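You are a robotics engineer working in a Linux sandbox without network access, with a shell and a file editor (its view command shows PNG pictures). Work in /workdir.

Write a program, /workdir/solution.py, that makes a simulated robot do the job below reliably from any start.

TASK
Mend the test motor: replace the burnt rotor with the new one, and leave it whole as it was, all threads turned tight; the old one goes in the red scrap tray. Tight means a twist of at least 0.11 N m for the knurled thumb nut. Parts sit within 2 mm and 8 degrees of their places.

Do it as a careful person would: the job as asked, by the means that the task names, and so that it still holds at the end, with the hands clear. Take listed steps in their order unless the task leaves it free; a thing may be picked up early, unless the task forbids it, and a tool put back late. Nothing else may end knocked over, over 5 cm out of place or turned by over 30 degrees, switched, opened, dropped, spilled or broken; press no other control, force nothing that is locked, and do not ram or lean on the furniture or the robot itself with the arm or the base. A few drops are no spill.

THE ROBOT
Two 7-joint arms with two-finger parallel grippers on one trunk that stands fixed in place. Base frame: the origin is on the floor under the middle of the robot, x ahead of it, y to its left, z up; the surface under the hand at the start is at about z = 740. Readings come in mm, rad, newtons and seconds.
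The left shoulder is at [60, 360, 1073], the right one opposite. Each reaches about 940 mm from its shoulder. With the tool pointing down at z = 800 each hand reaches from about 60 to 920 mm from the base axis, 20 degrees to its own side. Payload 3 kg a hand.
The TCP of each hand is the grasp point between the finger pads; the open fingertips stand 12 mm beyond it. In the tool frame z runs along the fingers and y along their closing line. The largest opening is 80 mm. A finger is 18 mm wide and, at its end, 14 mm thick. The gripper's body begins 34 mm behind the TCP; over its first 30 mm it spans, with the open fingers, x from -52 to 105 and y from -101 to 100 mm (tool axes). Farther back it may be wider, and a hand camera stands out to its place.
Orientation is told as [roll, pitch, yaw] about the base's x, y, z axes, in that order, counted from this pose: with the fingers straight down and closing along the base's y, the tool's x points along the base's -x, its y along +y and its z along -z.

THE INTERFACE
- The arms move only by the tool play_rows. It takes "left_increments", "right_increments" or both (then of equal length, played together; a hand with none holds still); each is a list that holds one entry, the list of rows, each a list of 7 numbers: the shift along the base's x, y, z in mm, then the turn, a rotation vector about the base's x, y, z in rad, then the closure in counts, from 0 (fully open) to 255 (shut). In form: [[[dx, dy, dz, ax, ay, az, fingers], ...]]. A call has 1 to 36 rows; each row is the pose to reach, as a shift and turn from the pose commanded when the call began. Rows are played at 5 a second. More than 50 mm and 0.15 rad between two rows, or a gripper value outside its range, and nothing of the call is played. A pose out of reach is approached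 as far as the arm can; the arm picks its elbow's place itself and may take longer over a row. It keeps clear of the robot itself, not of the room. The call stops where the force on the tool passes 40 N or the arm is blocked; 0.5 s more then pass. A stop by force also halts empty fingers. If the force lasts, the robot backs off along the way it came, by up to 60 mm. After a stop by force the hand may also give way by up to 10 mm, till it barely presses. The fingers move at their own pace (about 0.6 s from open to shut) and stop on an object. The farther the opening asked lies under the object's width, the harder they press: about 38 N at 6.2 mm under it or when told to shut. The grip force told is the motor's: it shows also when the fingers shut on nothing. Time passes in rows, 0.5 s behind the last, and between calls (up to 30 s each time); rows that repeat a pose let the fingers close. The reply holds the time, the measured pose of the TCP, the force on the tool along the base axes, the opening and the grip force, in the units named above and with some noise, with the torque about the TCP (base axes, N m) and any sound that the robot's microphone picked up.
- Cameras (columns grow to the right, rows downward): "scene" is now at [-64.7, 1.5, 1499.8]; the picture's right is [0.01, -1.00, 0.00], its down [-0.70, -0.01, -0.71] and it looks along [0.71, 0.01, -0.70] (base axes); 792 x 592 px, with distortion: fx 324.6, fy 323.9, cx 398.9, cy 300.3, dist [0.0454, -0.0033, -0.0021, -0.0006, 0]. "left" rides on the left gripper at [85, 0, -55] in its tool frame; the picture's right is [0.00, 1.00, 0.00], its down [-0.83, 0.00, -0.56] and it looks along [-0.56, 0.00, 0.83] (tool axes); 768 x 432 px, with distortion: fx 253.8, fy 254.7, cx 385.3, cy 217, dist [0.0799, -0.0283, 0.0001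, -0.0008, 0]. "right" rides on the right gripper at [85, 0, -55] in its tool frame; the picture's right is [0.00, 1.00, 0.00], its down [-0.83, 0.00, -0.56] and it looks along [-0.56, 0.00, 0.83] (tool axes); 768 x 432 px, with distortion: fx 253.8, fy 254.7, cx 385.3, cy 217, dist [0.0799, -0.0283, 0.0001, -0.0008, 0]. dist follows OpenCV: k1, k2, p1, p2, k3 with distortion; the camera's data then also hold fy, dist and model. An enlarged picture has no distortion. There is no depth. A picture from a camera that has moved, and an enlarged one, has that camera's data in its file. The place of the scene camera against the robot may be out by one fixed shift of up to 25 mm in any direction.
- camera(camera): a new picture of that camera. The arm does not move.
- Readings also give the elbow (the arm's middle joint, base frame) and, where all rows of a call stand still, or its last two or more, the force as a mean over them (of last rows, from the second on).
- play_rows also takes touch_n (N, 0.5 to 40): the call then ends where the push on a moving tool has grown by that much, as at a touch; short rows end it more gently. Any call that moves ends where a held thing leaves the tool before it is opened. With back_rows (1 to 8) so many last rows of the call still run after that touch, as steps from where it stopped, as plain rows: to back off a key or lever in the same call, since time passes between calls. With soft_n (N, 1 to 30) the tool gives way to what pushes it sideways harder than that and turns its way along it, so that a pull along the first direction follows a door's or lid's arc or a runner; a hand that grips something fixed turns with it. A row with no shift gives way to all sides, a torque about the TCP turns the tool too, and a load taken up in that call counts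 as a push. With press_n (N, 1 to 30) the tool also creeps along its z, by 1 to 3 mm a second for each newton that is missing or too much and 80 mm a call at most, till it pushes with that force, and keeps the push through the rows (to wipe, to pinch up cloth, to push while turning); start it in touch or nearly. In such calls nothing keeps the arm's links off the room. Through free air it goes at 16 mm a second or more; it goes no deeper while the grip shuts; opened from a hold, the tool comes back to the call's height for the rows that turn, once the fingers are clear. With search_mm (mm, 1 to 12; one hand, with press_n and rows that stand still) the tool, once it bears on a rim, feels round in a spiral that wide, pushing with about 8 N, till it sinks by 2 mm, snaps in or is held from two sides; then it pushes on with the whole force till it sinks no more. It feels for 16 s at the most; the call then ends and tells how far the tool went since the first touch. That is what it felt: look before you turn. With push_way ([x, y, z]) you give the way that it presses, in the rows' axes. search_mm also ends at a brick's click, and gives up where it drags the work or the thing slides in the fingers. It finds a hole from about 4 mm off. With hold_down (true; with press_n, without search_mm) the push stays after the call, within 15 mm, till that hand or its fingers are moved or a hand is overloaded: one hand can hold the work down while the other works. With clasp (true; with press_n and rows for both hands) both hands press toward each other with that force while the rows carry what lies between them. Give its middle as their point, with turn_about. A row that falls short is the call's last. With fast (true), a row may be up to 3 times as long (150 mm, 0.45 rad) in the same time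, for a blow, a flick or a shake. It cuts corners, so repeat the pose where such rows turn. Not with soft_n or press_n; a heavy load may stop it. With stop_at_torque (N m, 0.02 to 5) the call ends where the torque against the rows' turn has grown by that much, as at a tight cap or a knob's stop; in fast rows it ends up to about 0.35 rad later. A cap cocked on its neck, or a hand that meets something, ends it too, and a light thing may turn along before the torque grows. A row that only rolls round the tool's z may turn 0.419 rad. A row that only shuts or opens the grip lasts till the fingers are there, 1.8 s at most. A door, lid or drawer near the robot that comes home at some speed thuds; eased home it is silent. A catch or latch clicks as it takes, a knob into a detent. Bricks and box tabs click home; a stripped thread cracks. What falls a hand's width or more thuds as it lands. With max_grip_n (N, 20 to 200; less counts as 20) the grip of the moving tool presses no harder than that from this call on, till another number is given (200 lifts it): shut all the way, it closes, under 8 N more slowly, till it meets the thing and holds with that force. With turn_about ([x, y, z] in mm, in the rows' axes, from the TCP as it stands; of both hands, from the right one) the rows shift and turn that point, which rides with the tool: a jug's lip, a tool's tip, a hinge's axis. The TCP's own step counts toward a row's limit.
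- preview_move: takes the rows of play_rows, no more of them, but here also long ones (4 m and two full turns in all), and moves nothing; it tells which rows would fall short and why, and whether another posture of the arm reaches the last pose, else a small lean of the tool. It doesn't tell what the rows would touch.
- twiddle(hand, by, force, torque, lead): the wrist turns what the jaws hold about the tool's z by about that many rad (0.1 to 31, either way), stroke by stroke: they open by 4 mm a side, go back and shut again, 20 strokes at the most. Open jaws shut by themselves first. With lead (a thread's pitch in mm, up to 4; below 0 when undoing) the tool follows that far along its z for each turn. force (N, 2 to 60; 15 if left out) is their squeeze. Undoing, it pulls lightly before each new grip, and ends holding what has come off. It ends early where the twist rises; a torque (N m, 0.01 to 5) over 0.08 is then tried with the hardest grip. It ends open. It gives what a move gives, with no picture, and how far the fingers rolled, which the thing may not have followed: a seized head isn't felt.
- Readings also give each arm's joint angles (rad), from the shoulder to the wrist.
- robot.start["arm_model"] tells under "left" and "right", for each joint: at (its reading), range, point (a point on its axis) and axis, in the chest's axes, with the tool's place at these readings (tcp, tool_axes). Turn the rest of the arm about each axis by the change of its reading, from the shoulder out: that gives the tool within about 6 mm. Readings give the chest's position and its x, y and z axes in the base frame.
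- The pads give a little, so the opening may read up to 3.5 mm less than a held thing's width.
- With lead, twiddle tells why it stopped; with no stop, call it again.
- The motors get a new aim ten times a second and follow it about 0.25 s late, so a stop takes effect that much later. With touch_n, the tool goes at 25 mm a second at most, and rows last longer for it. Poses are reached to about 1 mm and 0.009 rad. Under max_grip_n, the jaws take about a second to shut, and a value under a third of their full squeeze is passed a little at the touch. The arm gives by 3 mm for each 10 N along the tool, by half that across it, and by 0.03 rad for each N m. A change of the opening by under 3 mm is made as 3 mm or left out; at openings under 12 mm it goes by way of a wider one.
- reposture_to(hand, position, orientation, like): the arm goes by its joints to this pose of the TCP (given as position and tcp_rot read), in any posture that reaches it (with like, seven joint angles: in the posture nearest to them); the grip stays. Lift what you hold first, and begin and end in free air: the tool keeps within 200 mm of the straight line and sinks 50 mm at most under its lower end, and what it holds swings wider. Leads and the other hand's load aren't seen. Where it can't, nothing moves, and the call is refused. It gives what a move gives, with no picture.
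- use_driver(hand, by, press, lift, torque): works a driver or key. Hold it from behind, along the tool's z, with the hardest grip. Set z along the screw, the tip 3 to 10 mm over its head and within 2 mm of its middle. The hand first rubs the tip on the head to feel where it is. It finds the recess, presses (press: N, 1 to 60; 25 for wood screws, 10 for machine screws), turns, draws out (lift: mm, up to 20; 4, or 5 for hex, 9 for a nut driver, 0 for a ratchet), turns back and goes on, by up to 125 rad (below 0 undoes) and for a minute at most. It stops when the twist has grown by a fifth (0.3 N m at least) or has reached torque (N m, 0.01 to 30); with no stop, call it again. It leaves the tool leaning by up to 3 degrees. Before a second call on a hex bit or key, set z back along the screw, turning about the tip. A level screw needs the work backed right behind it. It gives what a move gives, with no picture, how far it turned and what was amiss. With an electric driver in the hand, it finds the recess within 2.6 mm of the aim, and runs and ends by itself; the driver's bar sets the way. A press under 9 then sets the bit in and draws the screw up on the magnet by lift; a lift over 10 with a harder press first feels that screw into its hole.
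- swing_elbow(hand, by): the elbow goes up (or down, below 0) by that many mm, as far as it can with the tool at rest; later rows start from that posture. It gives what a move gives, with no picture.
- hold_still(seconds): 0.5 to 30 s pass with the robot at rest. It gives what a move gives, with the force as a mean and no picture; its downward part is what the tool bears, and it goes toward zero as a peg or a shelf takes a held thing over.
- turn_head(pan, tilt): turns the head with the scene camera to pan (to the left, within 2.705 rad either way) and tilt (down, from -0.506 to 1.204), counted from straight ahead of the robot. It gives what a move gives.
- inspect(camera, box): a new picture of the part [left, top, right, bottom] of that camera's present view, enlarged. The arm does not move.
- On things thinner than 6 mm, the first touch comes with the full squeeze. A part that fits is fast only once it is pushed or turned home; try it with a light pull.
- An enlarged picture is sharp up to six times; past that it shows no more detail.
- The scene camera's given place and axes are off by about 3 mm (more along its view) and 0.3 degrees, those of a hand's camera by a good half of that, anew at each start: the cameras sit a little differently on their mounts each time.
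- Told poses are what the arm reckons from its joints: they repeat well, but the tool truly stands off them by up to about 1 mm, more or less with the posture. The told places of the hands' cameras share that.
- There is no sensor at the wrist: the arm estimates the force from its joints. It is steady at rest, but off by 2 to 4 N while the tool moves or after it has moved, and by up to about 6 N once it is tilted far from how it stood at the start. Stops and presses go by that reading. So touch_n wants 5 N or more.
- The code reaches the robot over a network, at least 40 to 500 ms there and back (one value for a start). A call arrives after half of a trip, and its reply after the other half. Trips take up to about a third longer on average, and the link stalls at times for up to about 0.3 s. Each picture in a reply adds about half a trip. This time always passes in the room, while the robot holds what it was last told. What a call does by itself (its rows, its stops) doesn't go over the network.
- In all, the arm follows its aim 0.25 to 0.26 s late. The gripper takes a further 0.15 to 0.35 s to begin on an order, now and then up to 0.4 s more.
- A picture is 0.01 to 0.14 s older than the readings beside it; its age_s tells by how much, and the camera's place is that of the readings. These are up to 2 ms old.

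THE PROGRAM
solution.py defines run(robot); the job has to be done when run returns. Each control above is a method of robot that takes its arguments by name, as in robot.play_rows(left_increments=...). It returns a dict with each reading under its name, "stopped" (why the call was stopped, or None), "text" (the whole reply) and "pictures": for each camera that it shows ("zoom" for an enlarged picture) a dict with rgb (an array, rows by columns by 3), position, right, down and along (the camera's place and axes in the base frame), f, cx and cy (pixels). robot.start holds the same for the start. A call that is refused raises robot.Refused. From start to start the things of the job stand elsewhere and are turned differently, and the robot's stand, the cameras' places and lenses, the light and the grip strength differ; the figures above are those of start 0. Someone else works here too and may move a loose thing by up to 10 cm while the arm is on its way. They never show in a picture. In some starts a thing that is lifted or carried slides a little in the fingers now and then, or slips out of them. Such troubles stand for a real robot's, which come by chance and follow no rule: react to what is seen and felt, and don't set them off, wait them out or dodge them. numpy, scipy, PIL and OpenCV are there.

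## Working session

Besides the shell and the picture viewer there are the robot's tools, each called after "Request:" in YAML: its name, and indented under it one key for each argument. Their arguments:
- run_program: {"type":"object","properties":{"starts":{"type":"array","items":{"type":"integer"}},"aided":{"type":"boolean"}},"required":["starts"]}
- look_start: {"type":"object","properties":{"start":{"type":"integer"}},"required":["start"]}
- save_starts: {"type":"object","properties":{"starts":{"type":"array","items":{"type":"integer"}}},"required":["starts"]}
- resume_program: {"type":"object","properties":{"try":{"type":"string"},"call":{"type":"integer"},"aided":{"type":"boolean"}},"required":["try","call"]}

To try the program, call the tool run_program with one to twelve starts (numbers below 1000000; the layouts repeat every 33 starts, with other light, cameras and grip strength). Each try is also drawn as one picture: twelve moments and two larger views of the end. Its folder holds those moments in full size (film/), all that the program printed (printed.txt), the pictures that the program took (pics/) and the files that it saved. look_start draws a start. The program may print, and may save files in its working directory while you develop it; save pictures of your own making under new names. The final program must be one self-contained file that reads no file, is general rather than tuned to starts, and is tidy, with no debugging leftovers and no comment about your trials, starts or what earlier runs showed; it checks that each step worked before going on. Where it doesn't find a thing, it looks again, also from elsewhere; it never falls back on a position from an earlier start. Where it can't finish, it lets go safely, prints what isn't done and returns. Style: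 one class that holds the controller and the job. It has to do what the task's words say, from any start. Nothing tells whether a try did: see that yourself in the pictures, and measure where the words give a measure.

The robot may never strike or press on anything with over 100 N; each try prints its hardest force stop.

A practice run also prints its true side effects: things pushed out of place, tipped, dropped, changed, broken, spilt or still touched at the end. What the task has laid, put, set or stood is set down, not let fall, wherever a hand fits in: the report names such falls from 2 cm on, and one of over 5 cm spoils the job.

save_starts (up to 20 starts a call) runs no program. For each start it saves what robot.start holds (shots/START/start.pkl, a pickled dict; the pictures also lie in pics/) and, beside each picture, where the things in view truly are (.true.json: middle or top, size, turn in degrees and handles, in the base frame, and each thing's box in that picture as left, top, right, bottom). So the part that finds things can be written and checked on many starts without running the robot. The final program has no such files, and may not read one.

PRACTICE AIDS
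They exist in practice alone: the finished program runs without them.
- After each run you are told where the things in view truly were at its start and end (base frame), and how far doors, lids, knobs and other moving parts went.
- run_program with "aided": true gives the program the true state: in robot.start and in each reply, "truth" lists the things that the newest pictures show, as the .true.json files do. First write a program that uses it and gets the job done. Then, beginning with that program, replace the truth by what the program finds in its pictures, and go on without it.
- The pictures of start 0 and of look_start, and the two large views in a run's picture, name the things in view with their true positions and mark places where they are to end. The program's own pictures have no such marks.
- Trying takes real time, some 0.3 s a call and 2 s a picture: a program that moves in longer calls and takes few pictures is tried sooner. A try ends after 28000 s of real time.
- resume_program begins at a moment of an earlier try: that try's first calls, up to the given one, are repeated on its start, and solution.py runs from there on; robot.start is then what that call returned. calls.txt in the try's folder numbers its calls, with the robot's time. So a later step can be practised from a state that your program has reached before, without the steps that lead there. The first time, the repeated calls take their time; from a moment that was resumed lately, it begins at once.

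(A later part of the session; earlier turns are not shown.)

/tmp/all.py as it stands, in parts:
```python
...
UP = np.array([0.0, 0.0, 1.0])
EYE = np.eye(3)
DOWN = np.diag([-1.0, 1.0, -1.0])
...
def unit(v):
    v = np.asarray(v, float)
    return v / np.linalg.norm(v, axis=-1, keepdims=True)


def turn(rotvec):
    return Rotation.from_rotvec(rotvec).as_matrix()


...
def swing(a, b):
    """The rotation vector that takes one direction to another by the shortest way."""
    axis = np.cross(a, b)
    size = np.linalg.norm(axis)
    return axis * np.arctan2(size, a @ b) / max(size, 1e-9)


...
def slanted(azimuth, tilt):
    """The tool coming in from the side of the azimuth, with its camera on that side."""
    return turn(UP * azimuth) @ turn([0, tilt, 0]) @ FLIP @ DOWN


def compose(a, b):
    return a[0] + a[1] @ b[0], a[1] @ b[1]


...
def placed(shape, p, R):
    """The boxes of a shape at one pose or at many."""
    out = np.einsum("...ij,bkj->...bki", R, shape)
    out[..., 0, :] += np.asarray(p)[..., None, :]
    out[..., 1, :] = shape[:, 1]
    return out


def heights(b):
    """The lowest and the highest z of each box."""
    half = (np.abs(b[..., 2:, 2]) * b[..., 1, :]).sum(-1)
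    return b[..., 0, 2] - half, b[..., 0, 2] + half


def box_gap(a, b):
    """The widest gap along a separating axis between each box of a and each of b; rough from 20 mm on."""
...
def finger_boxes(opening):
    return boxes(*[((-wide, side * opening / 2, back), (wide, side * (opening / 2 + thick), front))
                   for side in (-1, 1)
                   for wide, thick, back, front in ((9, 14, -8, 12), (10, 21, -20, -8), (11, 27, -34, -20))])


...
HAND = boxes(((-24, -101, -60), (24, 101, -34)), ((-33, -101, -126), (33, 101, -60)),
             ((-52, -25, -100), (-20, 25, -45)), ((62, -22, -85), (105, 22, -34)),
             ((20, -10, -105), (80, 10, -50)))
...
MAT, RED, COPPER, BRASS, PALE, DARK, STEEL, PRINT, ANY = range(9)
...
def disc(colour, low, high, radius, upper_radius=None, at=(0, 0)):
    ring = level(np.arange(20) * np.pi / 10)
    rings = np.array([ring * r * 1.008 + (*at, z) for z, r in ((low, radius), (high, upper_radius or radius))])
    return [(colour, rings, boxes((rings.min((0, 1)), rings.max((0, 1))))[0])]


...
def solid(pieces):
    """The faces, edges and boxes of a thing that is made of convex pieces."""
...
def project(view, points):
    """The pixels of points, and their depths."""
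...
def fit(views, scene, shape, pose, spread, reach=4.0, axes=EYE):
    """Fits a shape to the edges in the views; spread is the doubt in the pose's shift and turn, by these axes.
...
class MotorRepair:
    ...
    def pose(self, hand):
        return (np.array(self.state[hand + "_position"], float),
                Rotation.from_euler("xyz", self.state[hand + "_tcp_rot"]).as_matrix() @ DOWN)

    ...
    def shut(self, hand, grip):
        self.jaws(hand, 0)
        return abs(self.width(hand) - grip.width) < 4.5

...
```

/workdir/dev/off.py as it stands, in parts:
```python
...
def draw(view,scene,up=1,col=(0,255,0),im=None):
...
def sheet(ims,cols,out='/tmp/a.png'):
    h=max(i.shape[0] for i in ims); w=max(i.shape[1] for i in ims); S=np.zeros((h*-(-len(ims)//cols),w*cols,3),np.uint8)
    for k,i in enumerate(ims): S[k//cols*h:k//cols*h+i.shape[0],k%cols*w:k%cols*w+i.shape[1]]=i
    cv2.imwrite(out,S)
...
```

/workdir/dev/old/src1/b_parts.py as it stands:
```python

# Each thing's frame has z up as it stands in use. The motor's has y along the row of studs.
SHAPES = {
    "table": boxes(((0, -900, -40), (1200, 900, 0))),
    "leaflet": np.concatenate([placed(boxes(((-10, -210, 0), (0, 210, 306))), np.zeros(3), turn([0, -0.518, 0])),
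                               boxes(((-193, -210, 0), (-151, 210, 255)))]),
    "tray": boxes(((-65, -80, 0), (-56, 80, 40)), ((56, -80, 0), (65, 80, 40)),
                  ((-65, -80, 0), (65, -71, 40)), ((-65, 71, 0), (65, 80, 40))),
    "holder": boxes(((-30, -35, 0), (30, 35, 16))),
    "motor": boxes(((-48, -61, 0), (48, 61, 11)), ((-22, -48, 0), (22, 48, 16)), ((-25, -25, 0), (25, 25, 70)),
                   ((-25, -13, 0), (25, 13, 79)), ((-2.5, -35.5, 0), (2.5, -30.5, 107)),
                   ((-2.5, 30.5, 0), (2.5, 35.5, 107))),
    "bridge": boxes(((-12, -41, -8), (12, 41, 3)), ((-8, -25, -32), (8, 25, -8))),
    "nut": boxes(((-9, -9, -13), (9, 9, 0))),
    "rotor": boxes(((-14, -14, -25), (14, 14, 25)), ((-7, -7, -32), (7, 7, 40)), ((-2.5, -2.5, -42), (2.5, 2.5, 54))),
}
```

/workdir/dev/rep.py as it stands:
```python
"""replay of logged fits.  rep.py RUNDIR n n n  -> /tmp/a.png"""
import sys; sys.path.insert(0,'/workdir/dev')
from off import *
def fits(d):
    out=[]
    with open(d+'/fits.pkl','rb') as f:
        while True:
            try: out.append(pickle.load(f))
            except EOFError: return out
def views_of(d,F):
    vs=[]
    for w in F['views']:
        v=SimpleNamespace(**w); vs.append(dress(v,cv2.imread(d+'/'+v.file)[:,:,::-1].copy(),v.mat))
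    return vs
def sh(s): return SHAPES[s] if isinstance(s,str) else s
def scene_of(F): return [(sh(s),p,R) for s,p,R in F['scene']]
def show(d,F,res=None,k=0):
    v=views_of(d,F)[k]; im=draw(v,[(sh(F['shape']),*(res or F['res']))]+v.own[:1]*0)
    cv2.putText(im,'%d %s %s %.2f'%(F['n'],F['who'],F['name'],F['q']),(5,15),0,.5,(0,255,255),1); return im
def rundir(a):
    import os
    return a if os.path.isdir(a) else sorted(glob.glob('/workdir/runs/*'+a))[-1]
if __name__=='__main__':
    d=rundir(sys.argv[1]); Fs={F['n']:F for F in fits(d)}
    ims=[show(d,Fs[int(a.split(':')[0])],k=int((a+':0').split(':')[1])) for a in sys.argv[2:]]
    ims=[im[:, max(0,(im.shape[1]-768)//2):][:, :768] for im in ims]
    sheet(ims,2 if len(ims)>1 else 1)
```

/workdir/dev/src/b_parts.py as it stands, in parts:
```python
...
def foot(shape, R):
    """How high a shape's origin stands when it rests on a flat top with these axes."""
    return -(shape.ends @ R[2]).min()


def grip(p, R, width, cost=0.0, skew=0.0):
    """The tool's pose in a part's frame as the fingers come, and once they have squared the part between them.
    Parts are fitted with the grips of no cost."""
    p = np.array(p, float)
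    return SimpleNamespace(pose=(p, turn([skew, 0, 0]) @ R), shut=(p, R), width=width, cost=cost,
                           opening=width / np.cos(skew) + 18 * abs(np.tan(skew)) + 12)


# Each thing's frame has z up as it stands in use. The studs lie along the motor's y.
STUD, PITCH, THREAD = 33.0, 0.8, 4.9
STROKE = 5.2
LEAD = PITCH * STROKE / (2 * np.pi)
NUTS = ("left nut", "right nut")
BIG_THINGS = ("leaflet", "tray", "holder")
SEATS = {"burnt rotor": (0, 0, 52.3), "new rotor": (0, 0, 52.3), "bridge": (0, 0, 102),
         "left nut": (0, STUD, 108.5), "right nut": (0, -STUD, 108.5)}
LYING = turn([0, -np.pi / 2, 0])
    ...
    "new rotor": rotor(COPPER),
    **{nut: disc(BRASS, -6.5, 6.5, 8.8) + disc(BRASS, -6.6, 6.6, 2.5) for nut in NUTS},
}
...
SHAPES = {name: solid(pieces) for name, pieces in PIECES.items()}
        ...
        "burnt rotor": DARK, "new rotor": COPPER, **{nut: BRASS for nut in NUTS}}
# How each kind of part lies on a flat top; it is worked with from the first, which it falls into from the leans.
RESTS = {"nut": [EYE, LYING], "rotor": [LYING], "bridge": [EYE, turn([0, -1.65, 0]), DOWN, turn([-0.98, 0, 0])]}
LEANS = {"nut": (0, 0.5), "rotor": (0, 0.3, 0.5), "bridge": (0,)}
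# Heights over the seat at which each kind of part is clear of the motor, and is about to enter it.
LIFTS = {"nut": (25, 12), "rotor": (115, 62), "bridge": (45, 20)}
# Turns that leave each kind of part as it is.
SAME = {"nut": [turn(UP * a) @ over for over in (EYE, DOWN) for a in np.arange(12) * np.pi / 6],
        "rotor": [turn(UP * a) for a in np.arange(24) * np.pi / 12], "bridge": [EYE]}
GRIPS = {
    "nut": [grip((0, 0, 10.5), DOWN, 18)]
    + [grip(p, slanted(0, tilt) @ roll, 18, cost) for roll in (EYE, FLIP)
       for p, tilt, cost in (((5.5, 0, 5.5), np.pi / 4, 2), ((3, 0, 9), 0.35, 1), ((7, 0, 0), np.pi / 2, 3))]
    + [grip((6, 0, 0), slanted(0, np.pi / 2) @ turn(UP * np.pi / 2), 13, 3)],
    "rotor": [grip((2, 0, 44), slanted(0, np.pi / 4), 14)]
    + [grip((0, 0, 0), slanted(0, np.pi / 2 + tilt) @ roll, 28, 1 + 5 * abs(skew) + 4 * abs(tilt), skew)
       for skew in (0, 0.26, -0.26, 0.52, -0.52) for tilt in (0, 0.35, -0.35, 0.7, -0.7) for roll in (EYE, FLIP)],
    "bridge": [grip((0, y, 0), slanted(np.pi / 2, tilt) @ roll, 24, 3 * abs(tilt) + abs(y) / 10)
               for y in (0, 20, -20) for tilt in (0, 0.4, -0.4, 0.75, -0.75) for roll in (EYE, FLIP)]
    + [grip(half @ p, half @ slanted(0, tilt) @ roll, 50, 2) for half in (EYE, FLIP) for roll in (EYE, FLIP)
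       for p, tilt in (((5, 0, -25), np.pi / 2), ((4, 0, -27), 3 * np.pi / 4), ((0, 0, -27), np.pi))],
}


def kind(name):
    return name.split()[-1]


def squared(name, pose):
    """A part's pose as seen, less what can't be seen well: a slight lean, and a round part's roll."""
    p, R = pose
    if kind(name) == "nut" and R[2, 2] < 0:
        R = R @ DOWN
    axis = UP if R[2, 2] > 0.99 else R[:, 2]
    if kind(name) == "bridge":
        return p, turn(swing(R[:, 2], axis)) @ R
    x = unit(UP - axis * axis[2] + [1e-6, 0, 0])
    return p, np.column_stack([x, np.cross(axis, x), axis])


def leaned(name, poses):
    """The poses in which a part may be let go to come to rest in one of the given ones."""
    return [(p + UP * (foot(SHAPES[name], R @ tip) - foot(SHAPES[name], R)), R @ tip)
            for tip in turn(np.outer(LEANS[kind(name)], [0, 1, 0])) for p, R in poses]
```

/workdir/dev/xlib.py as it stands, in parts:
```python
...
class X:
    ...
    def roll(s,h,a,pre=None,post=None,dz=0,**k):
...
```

View /tmp/a.png

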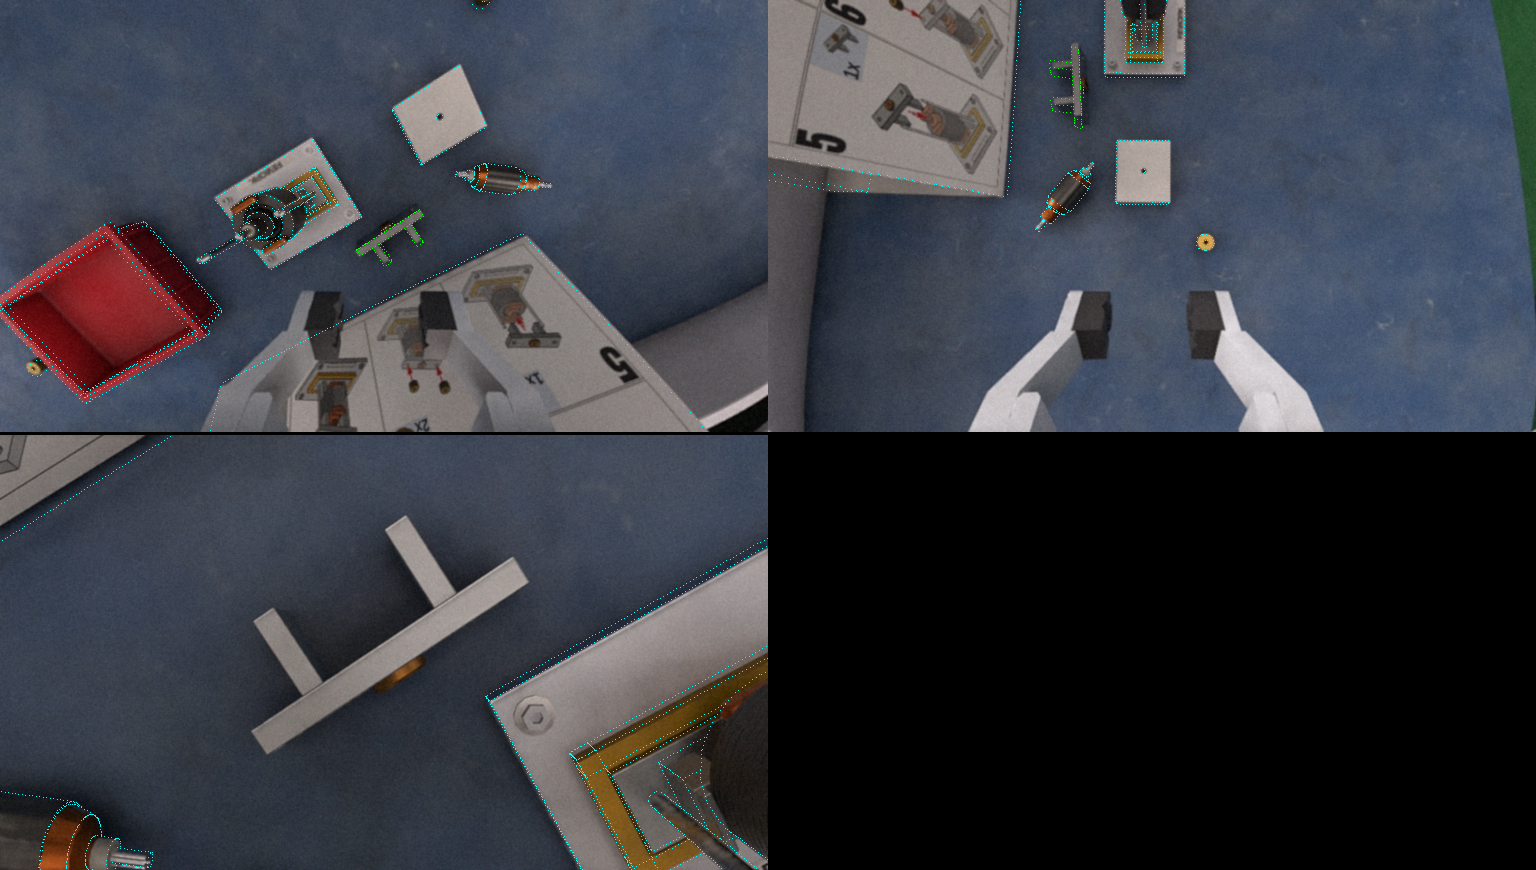

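```bash
cd /workdir/dev; cat > /tmp/n1.py <<'EOF'
import sys; sys.path.insert(0,'/workdir/dev')
from rep import *
def nut(r=8.65,lo=-3.5,c=5.5,hole=2.75): return solid(disc(BRASS,lo,6.5,r)+disc(BRASS,-6.5,lo,c)+disc(ANY,-6.55,6.55,hole))
S=nut(); ims=[]
for run,ns in (('015_start2',(154,155,161,118)),('015_start10',(69,74))):
    d=rundir(run); Fs={F['n']:F for F in fits(d)}
    for n in ns:
        F=Fs[n]; vs=views_of(d,F); p,R=F['res']
        fl=F['truth'] and F['truth']['tilt']>90
        R=R@DOWN if fl else R
        sp=(3,3,3,.1,.1,.1)
        if F['who']=='look': p=np.append(p[:2],746.5); sp=(3,3,.3,.01,.01,.01)
        res,q=fit(vs,scene_of(F),S,(p,R),sp,5); res,q=fit(vs,scene_of(F),S,res,sp,2)
        print(n,q,res[0],F['truth']['centre'],res[1][:,2])
        v=vs[0]; im=draw(v,[(S,*res)],up=2); c=(project(v,res[0])[0]*2).astype(int); ims.append(im[max(0,c[1]-230):c[1]+230,c[0]-250:c[0]+250])
sheet(ims,3)
EOF
OMP_NUM_THREADS=1 python /tmp/n1.py
```

```text
154 0.5864911280225255 [ 718.67 -100.88  746.64] [719.0, -102.0, 746.0] [ 0.    0.02 -1.  ]
155 0.6463671732668909 [ 719.3  -198.82  778.57] [720.0, -199.0, 778.0] [-0.02 -0.01 -1.  ]
161 0.70423212652957 [ 840.21 -200.68  746.67] [840.0, -200.0, 746.0] [ 0. -0. -1.]
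118 0.8597531159077921 [720.42 -50.99 862.75] [720.0, -51.0, 862.0] [0.01 0.   1.  ]
69 0.6014146762544459 [759.81 320.63 746.6 ] [760.0, 321.0, 746.0] [-0.01  0.    1.  ]
74 0.7084962267778877 [760.45 314.34 779.73] [760.0, 316.0, 779.0] [-0.01  0.05  1.  ]
```

View /tmp/a.png

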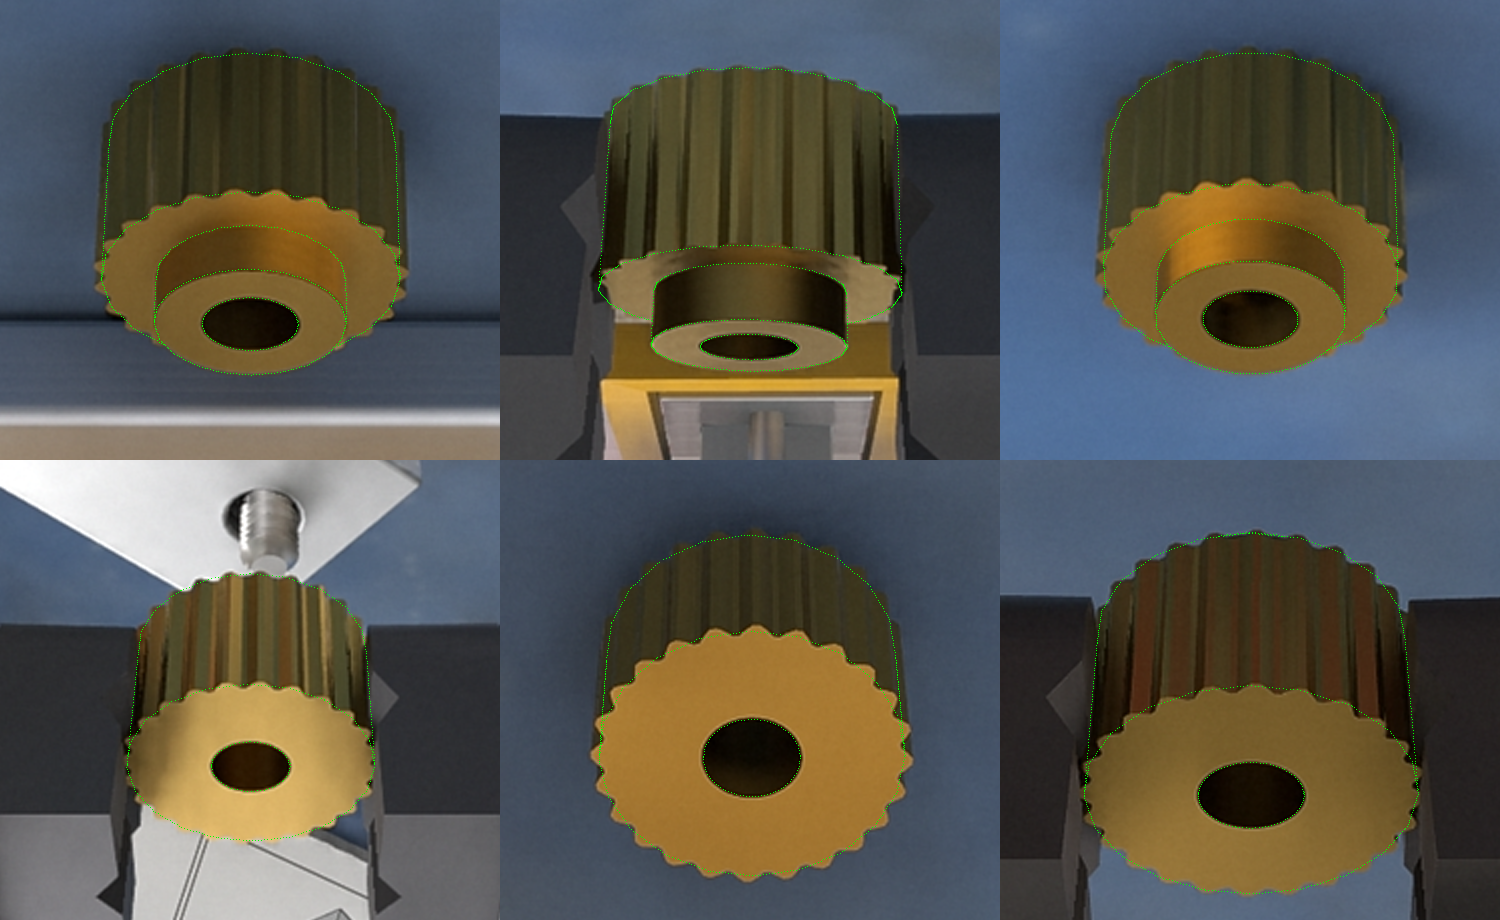

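```bash
cd /workdir/dev; mkdir -p bak; cp -r src bak/src1; python - <<'EOF'
import re
def sub(f,a,b,cnt=1):
    s=open(f).read(); assert a in s,(f,a); open(f,'w').write(s.replace(a,b,cnt))
def between(f,a,b,new):
    s=open(f).read(); i=s.index(a); j=s.index(b,i) if b else len(s); open(f,'w').write(s[:i]+new+s[j:])
P='src/b_parts.py'
between(P,'def grip(p, R','# Each thing\'s frame','''def grip(p, R, width, cost=0.0, skew=0.0):
    """The tool's pose in a part's frame as the fingers come, and once they have squared the part between them.
    Parts are fitted with the grips of no cost."""
    p = np.array(p, float)
    opening = width / np.cos(skew) + 18 * abs(np.tan(skew)) + (9 if skew else 12)
    return SimpleNamespace(pose=(p, turn([skew, 0, 0]) @ R), shut=(p, R), width=width, cost=cost, opening=opening)


def pinch(point, back, azimuth, tilt, roll, width, cost, skew=0.0):
    """A grip that comes at a point from the side of the azimuth, with the TCP so far short of it."""
    R = slanted(azimuth, tilt) @ turn(UP * roll)
    return grip(point - R[:, 2] * back, R, width, cost, skew)


''')
sub(P,'disc(BRASS, -6.5, 6.5, 8.8) + disc(BRASS, -6.6, 6.6, 2.5)','disc(BRASS, -3.5, 6.5, 8.7) + disc(BRASS, -6.5, -3.5, 5.5) + disc(ANY, -6.55, 6.55, 2.8)\n       ')
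sub(P,'2.8)\n        for nut','2.8)\n       for nut')
between(P,'# How each kind of part lies','def kind(name)','''# Heights over the seat at which each kind of part is clear of the motor, and is about to enter it.
LIFTS = {"nut": (25, 12), "rotor": (115, 62), "bridge": (45, 20)}
# Turns that leave each kind of part as it is.
SAME = {"nut": turn(np.outer(np.arange(24) * np.pi / 12, UP)), "rotor": turn(np.outer(np.arange(48) * np.pi / 24, UP)),
        "bridge": EYE[None]}
QUARTER, ROLLS = np.pi / 2, (0, np.pi)
GRIPS = {
    "nut": [grip((0, 0, 8.5), DOWN, 18)]
    + [pinch((0, 0, 1.5), 5, 0, tilt, roll, 18, 1) for tilt in np.arange(1, 19) * np.pi / 18 for roll in ROLLS]
    + [pinch((0, 0, 1.5), 5, 0, QUARTER, roll + QUARTER, 10, 3) for roll in ROLLS],
    "rotor": [grip((2, 0, 44), slanted(0, np.pi / 4), 14)]
    + [pinch((0, 0, z), 0, 0, QUARTER + tilt, roll, width, 1 + abs(z) / 15 + 4 * abs(skew) + 2 * abs(tilt), skew)
       for z, width in ((0, 28), (10, 28), (-10, 28), (37, 14), (-35, 10)) for roll in ROLLS
       for skew in (0, 0.2, -0.2, 0.4, -0.4, 0.6, -0.6) for tilt in (0, 0.25, -0.25, 0.5, -0.5, 0.8, -0.8)]
    + [pinch((0, 0, 0.5), 19, 0, QUARTER, roll + QUARTER, 47, 7, skew) for roll in ROLLS for skew in (0, 0.2, -0.2)],
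    "bridge": [pinch((0, y, -4), 4, QUARTER, tilt, roll, 24, 3 * abs(np.sin(tilt / 2)) + abs(y) / 10)
               for y in (0, 15, -15, 28, -28) for tilt in np.arange(-7, 9) * np.pi / 8 for roll in ROLLS]
    + [pinch((0, 0, -26), 8, side, tilt, roll, 50, 2)
       for side in ROLLS for tilt in np.arange(1.1, 3.2, 0.17) for roll in ROLLS]
    + [pinch((0, 0, -2.5), 4, side + tilt, QUARTER, roll + QUARTER, 11, 3)
       for side in ROLLS for tilt in (0, 0.3, -0.3) for roll in ROLLS],
}
# The ways each kind of part lies on a flat top, each with a grip that takes it on towards the first of them.
RESTS = {"nut": [(EYE, GRIPS["nut"][0]), (LYING, pinch((0, 0, 1.5), 5, 0, 0.7, np.pi, 18, 1)),
                 (DOWN, pinch((0, 0, 1.5), 5, 0, 2.27, np.pi, 18, 1))],
         "rotor": [(LYING, GRIPS["rotor"][0])],
         "bridge": [(EYE, grip((0, 0, 0), slanted(QUARTER, 0), 24))]
         + [(turn([0, -1.43 * np.cos(side), 0]), pinch((0, 0, -26), 8, side, 1.1, np.pi, 50, 2)) for side in ROLLS]
         + [(DOWN, pinch((0, 0, -26), 8, 0, 2.63, 0, 50, 2))]}
# How far each kind of part may lean when it is let go, and still falls into its rest.
LEANS = {"nut": (0, 0.35, -0.35), "rotor": (0, 0.3, 0.5), "bridge": (0, 0.2, -0.2)}


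''')
between(P,'def squared(name','def leaned','''def squared(name, pose):
    """A part's pose as seen, less what can't be seen well: a slight lean, and a round part's roll."""
    p, R = pose
    axis = UP * np.sign(R[2, 2]) if abs(R[2, 2]) > 0.99 else R[:, 2]
    if kind(name) == "bridge":
        return p, turn(swing(R[:, 2], axis)) @ R
    x = unit(UP - axis * axis[2] + [1e-6, 0, 0])
    return p, np.column_stack([x, np.cross(axis, x), axis])


''')
EOF
cat > /tmp/g1.py <<'EOF'
import sys; sys.path.insert(0,'/workdir/dev')
from off import *
for k,n in (('nut','left nut'),('rotor','new rotor'),('bridge','bridge')):
    G=GRIPS[k]; B=SHAPES[n].boxes
    hg=np.array([box_gap(placed(HAND,*g.pose),B).min() for g in G]); fg=np.array([box_gap(placed(finger_boxes(g.opening),*g.pose),B).min() for g in G])
    fs=np.array([box_gap(placed(finger_boxes(g.width+1),*g.shut),B).min() for g in G])
    print(k,len(G),'hand<2',(hg<2).sum(),'open<.5',(fg<.5).sum(),'shut<0',(fs<0).sum())
    for g,a,b,c in list(zip(G,hg,fg,fs)):
        if (a<2 or b<.5 or c<0) and np.allclose(g.pose[1],g.shut[1]): print('  ',g.pose[0],g.pose[1][:,2],g.width,'%.1f %.1f %.1f'%(a,b,c))
    for rest,g in RESTS[k]:
        t=compose((UP*foot(SHAPES[n],rest),rest),g.pose); print(' rest',rest[2],'tool z',t[1][:,2],'x up',t[1][2,0].round(2),'fing',heights(placed(finger_boxes(g.opening),*t))[0].min().round(1),'hand',heights(placed(HAND,*t))[0].min().round(1))
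EOF
python /tmp/g1.py | awk '!s[$0]++' | head -70
```

```text
nut 39 hand<2 0 open<.5 0 shut<0 2
   [5.  0.  1.5] [-1.  0. -0.] 10 30.2 2.9 -2.6
 rest [0. 0. 1.] tool z [ 0.  0. -1.] x up 0.0 fing 3.1 hand 49.0
 rest [1. 0. 0.] tool z [ 0.76  0.   -0.64] x up -0.76 fing -2.6 hand -46.4
 rest [ 0.  0. -1.] tool z [ 0.77  0.   -0.64] x up -0.77 fing -6.3 hand -50.2
rotor 497 hand<2 74 open<.5 230 shut<0 181
   [0. 0. 0.] [-0.7   0.   -0.72] 28 0.7 5.9 0.4
   [ 0.  0. 10.] [-0.7   0.    0.72] 28 1.2 5.9 0.4
   [  0.   0. -10.] [-0.7   0.   -0.72] 28 -2.7 5.9 0.4
   [  0.   0. -10.] [-0.7   0.   -0.72] 28 -0.6 5.9 0.4
   [ 0.  0. 37.] [-0.97  0.    0.25] 14 7.9 -0.0 -2.3
   [ 0.  0. 37.] [-0.97  0.   -0.25] 14 24.4 1.7 -0.9
   [ 0.  0. 37.] [-0.88  0.    0.48] 14 -5.9 -0.4 -4.4
   [ 0.  0. 37.] [-0.88  0.   -0.48] 14 21.8 0.0 -2.9
   [ 0.  0. 37.] [-0.7   0.    0.72] 14 -8.3 -1.1 -6.6
   [ 0.  0. 37.] [-0.7   0.   -0.72] 14 20.0 -0.4 -3.8
   [ 0.  0. 37.] [-0.97  0.    0.25] 14 12.9 -0.0 -2.3
   [ 0.  0. 37.] [-0.88  0.    0.48] 14 4.2 -0.4 -4.4
   [ 0.  0. 37.] [-0.88  0.   -0.48] 14 22.7 0.0 -2.9
   [  0.   0. -35.] [-1.  0. -0.] 10 19.9 0.0 0.0
   [  0.   0. -35.] [-0.97  0.    0.25] 10 22.0 -0.1 -1.7
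   [  0.   0. -35.] [-0.97  0.   -0.25] 10 12.9 -1.2 -3.1
   [  0.   0. -35.] [-0.88  0.    0.48] 10 22.7 -1.2 -3.7
   [  0.   0. -35.] [-0.88  0.   -0.48] 10 4.2 -2.4 -5.6
   [  0.   0. -35.] [-0.7   0.    0.72] 10 20.2 -2.4 -4.9
   [  0.   0. -35.] [-0.7   0.   -0.72] 10 -13.0 -3.1 -8.1
   [  0.   0. -35.] [-1.  0. -0.] 10 19.9 -0.0 -0.0
   [  0.   0. -35.] [-0.97  0.   -0.25] 10 7.9 -1.2 -3.1
   [  0.   0. -35.] [-0.88  0.   -0.48] 10 -10.8 -2.4 -5.6
   [  0.   0. -35.] [-0.7   0.   -0.72] 10 -12.3 -3.1 -8.1
   [19.   0.   0.5] [-1.  0. -0.] 47 38.9 -0.1 -1.7
 rest [1. 0. 0.] tool z [ 0.71  0.   -0.71] x up 0.71 fing 1.3 hand 11.2
bridge 224 hand<2 54 open<.5 0 shut<0 0
   [-0.   -2.83 -6.83] [0.   0.71 0.71] 24 0.5 6.0 0.5
   [-0.   -3.7  -5.53] [0.   0.92 0.38] 24 -1.4 6.0 0.5
   [-0. -4. -4.] [ 0.  1. -0.] 24 -3.0 6.0 0.5
   [-0.   -3.7  -2.47] [ 0.    0.92 -0.38] 24 -1.4 6.0 0.5
   [ 0.    3.7  -2.47] [-0.   -0.92 -0.38] 24 -1.4 6.0 0.5
   [ 0.  4. -4.] [-0. -1. -0.] 24 -3.0 6.0 0.5
   [ 0.    3.7  -5.53] [-0.   -0.92  0.38] 24 -1.4 6.0 0.5
   [ 0.    2.83 -6.83] [-0.   -0.71  0.71] 24 0.5 6.0 0.5
   [-0.   13.47 -7.7 ] [0.   0.38 0.92] 24 -2.1 6.0 0.5
   [-0.   12.17 -6.83] [0.   0.71 0.71] 24 -10.1 6.0 0.5
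   [-0.   11.3  -5.53] [0.   0.92 0.38] 24 -11.6 6.0 0.5
   [-0. 11. -4.] [ 0.  1. -0.] 24 -18.0 6.0 0.5
   [-0.   11.3  -2.47] [ 0.    0.92 -0.38] 24 -11.6 6.0 0.5
   [  0.   -11.3   -2.47] [-0.   -0.92 -0.38] 24 -11.6 6.0 0.5
   [  0. -11.  -4.] [-0. -1. -0.] 24 -18.0 6.0 0.5
   [  0.   -11.3   -5.53] [-0.   -0.92  0.38] 24 -11.6 6.0 0.5
   [  0.   -12.17  -6.83] [-0.   -0.71  0.71] 24 -10.1 6.0 0.5
   [  0.   -13.47  -7.7 ] [-0.   -0.38  0.92] 24 -2.1 6.0 0.5
   [-0.   25.17 -6.83] [0.   0.71 0.71] 24 -12.0 6.0 0.5
   [-0.   24.3  -5.53] [0.   0.92 0.38] 24 -20.9 6.0 0.5
   [-0. 24. -4.] [ 0.  1. -0.] 24 -28.0 6.0 0.5
   [-0.   24.3  -2.47] [ 0.    0.92 -0.38] 24 -11.6 6.0 0.5
   [-0.   25.17 -1.17] [ 0.    0.71 -0.71] 24 -2.6 6.0 0.5
   [  0.   -25.17  -1.17] [-0.   -0.71 -0.71] 24 -2.6 6.0 0.5
   [  0.   -24.3   -2.47] [-0.   -0.92 -0.38] 24 -11.6 6.0 0.5
   [  0. -24.  -4.] [-0. -1. -0.] 24 -28.0 6.0 0.5
   [  0.   -24.3   -5.53] [-0.   -0.92  0.38] 24 -20.9 6.0 0.5
   [  0.   -25.17  -6.83] [-0.   -0.71  0.71] 24 -12.0 6.0 0.5
 rest [0. 0. 1.] tool z [ 0.  0. -1.] x up 0.0 fing 20.0 hand 66.0
 rest [0.99 0.   0.14] tool z [ 0.32  0.   -0.95] x up -0.32 fing 2.7 hand 15.1
 rest [-0.99  0.    0.14] tool z [-0.32 -0.   -0.95] x up -0.32 fing 2.7 hand 15.1
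 rest [ 0.  0. -1.] tool z [ 0.49  0.   -0.87] x up 0.49 fing 21.2 hand 49.9
```

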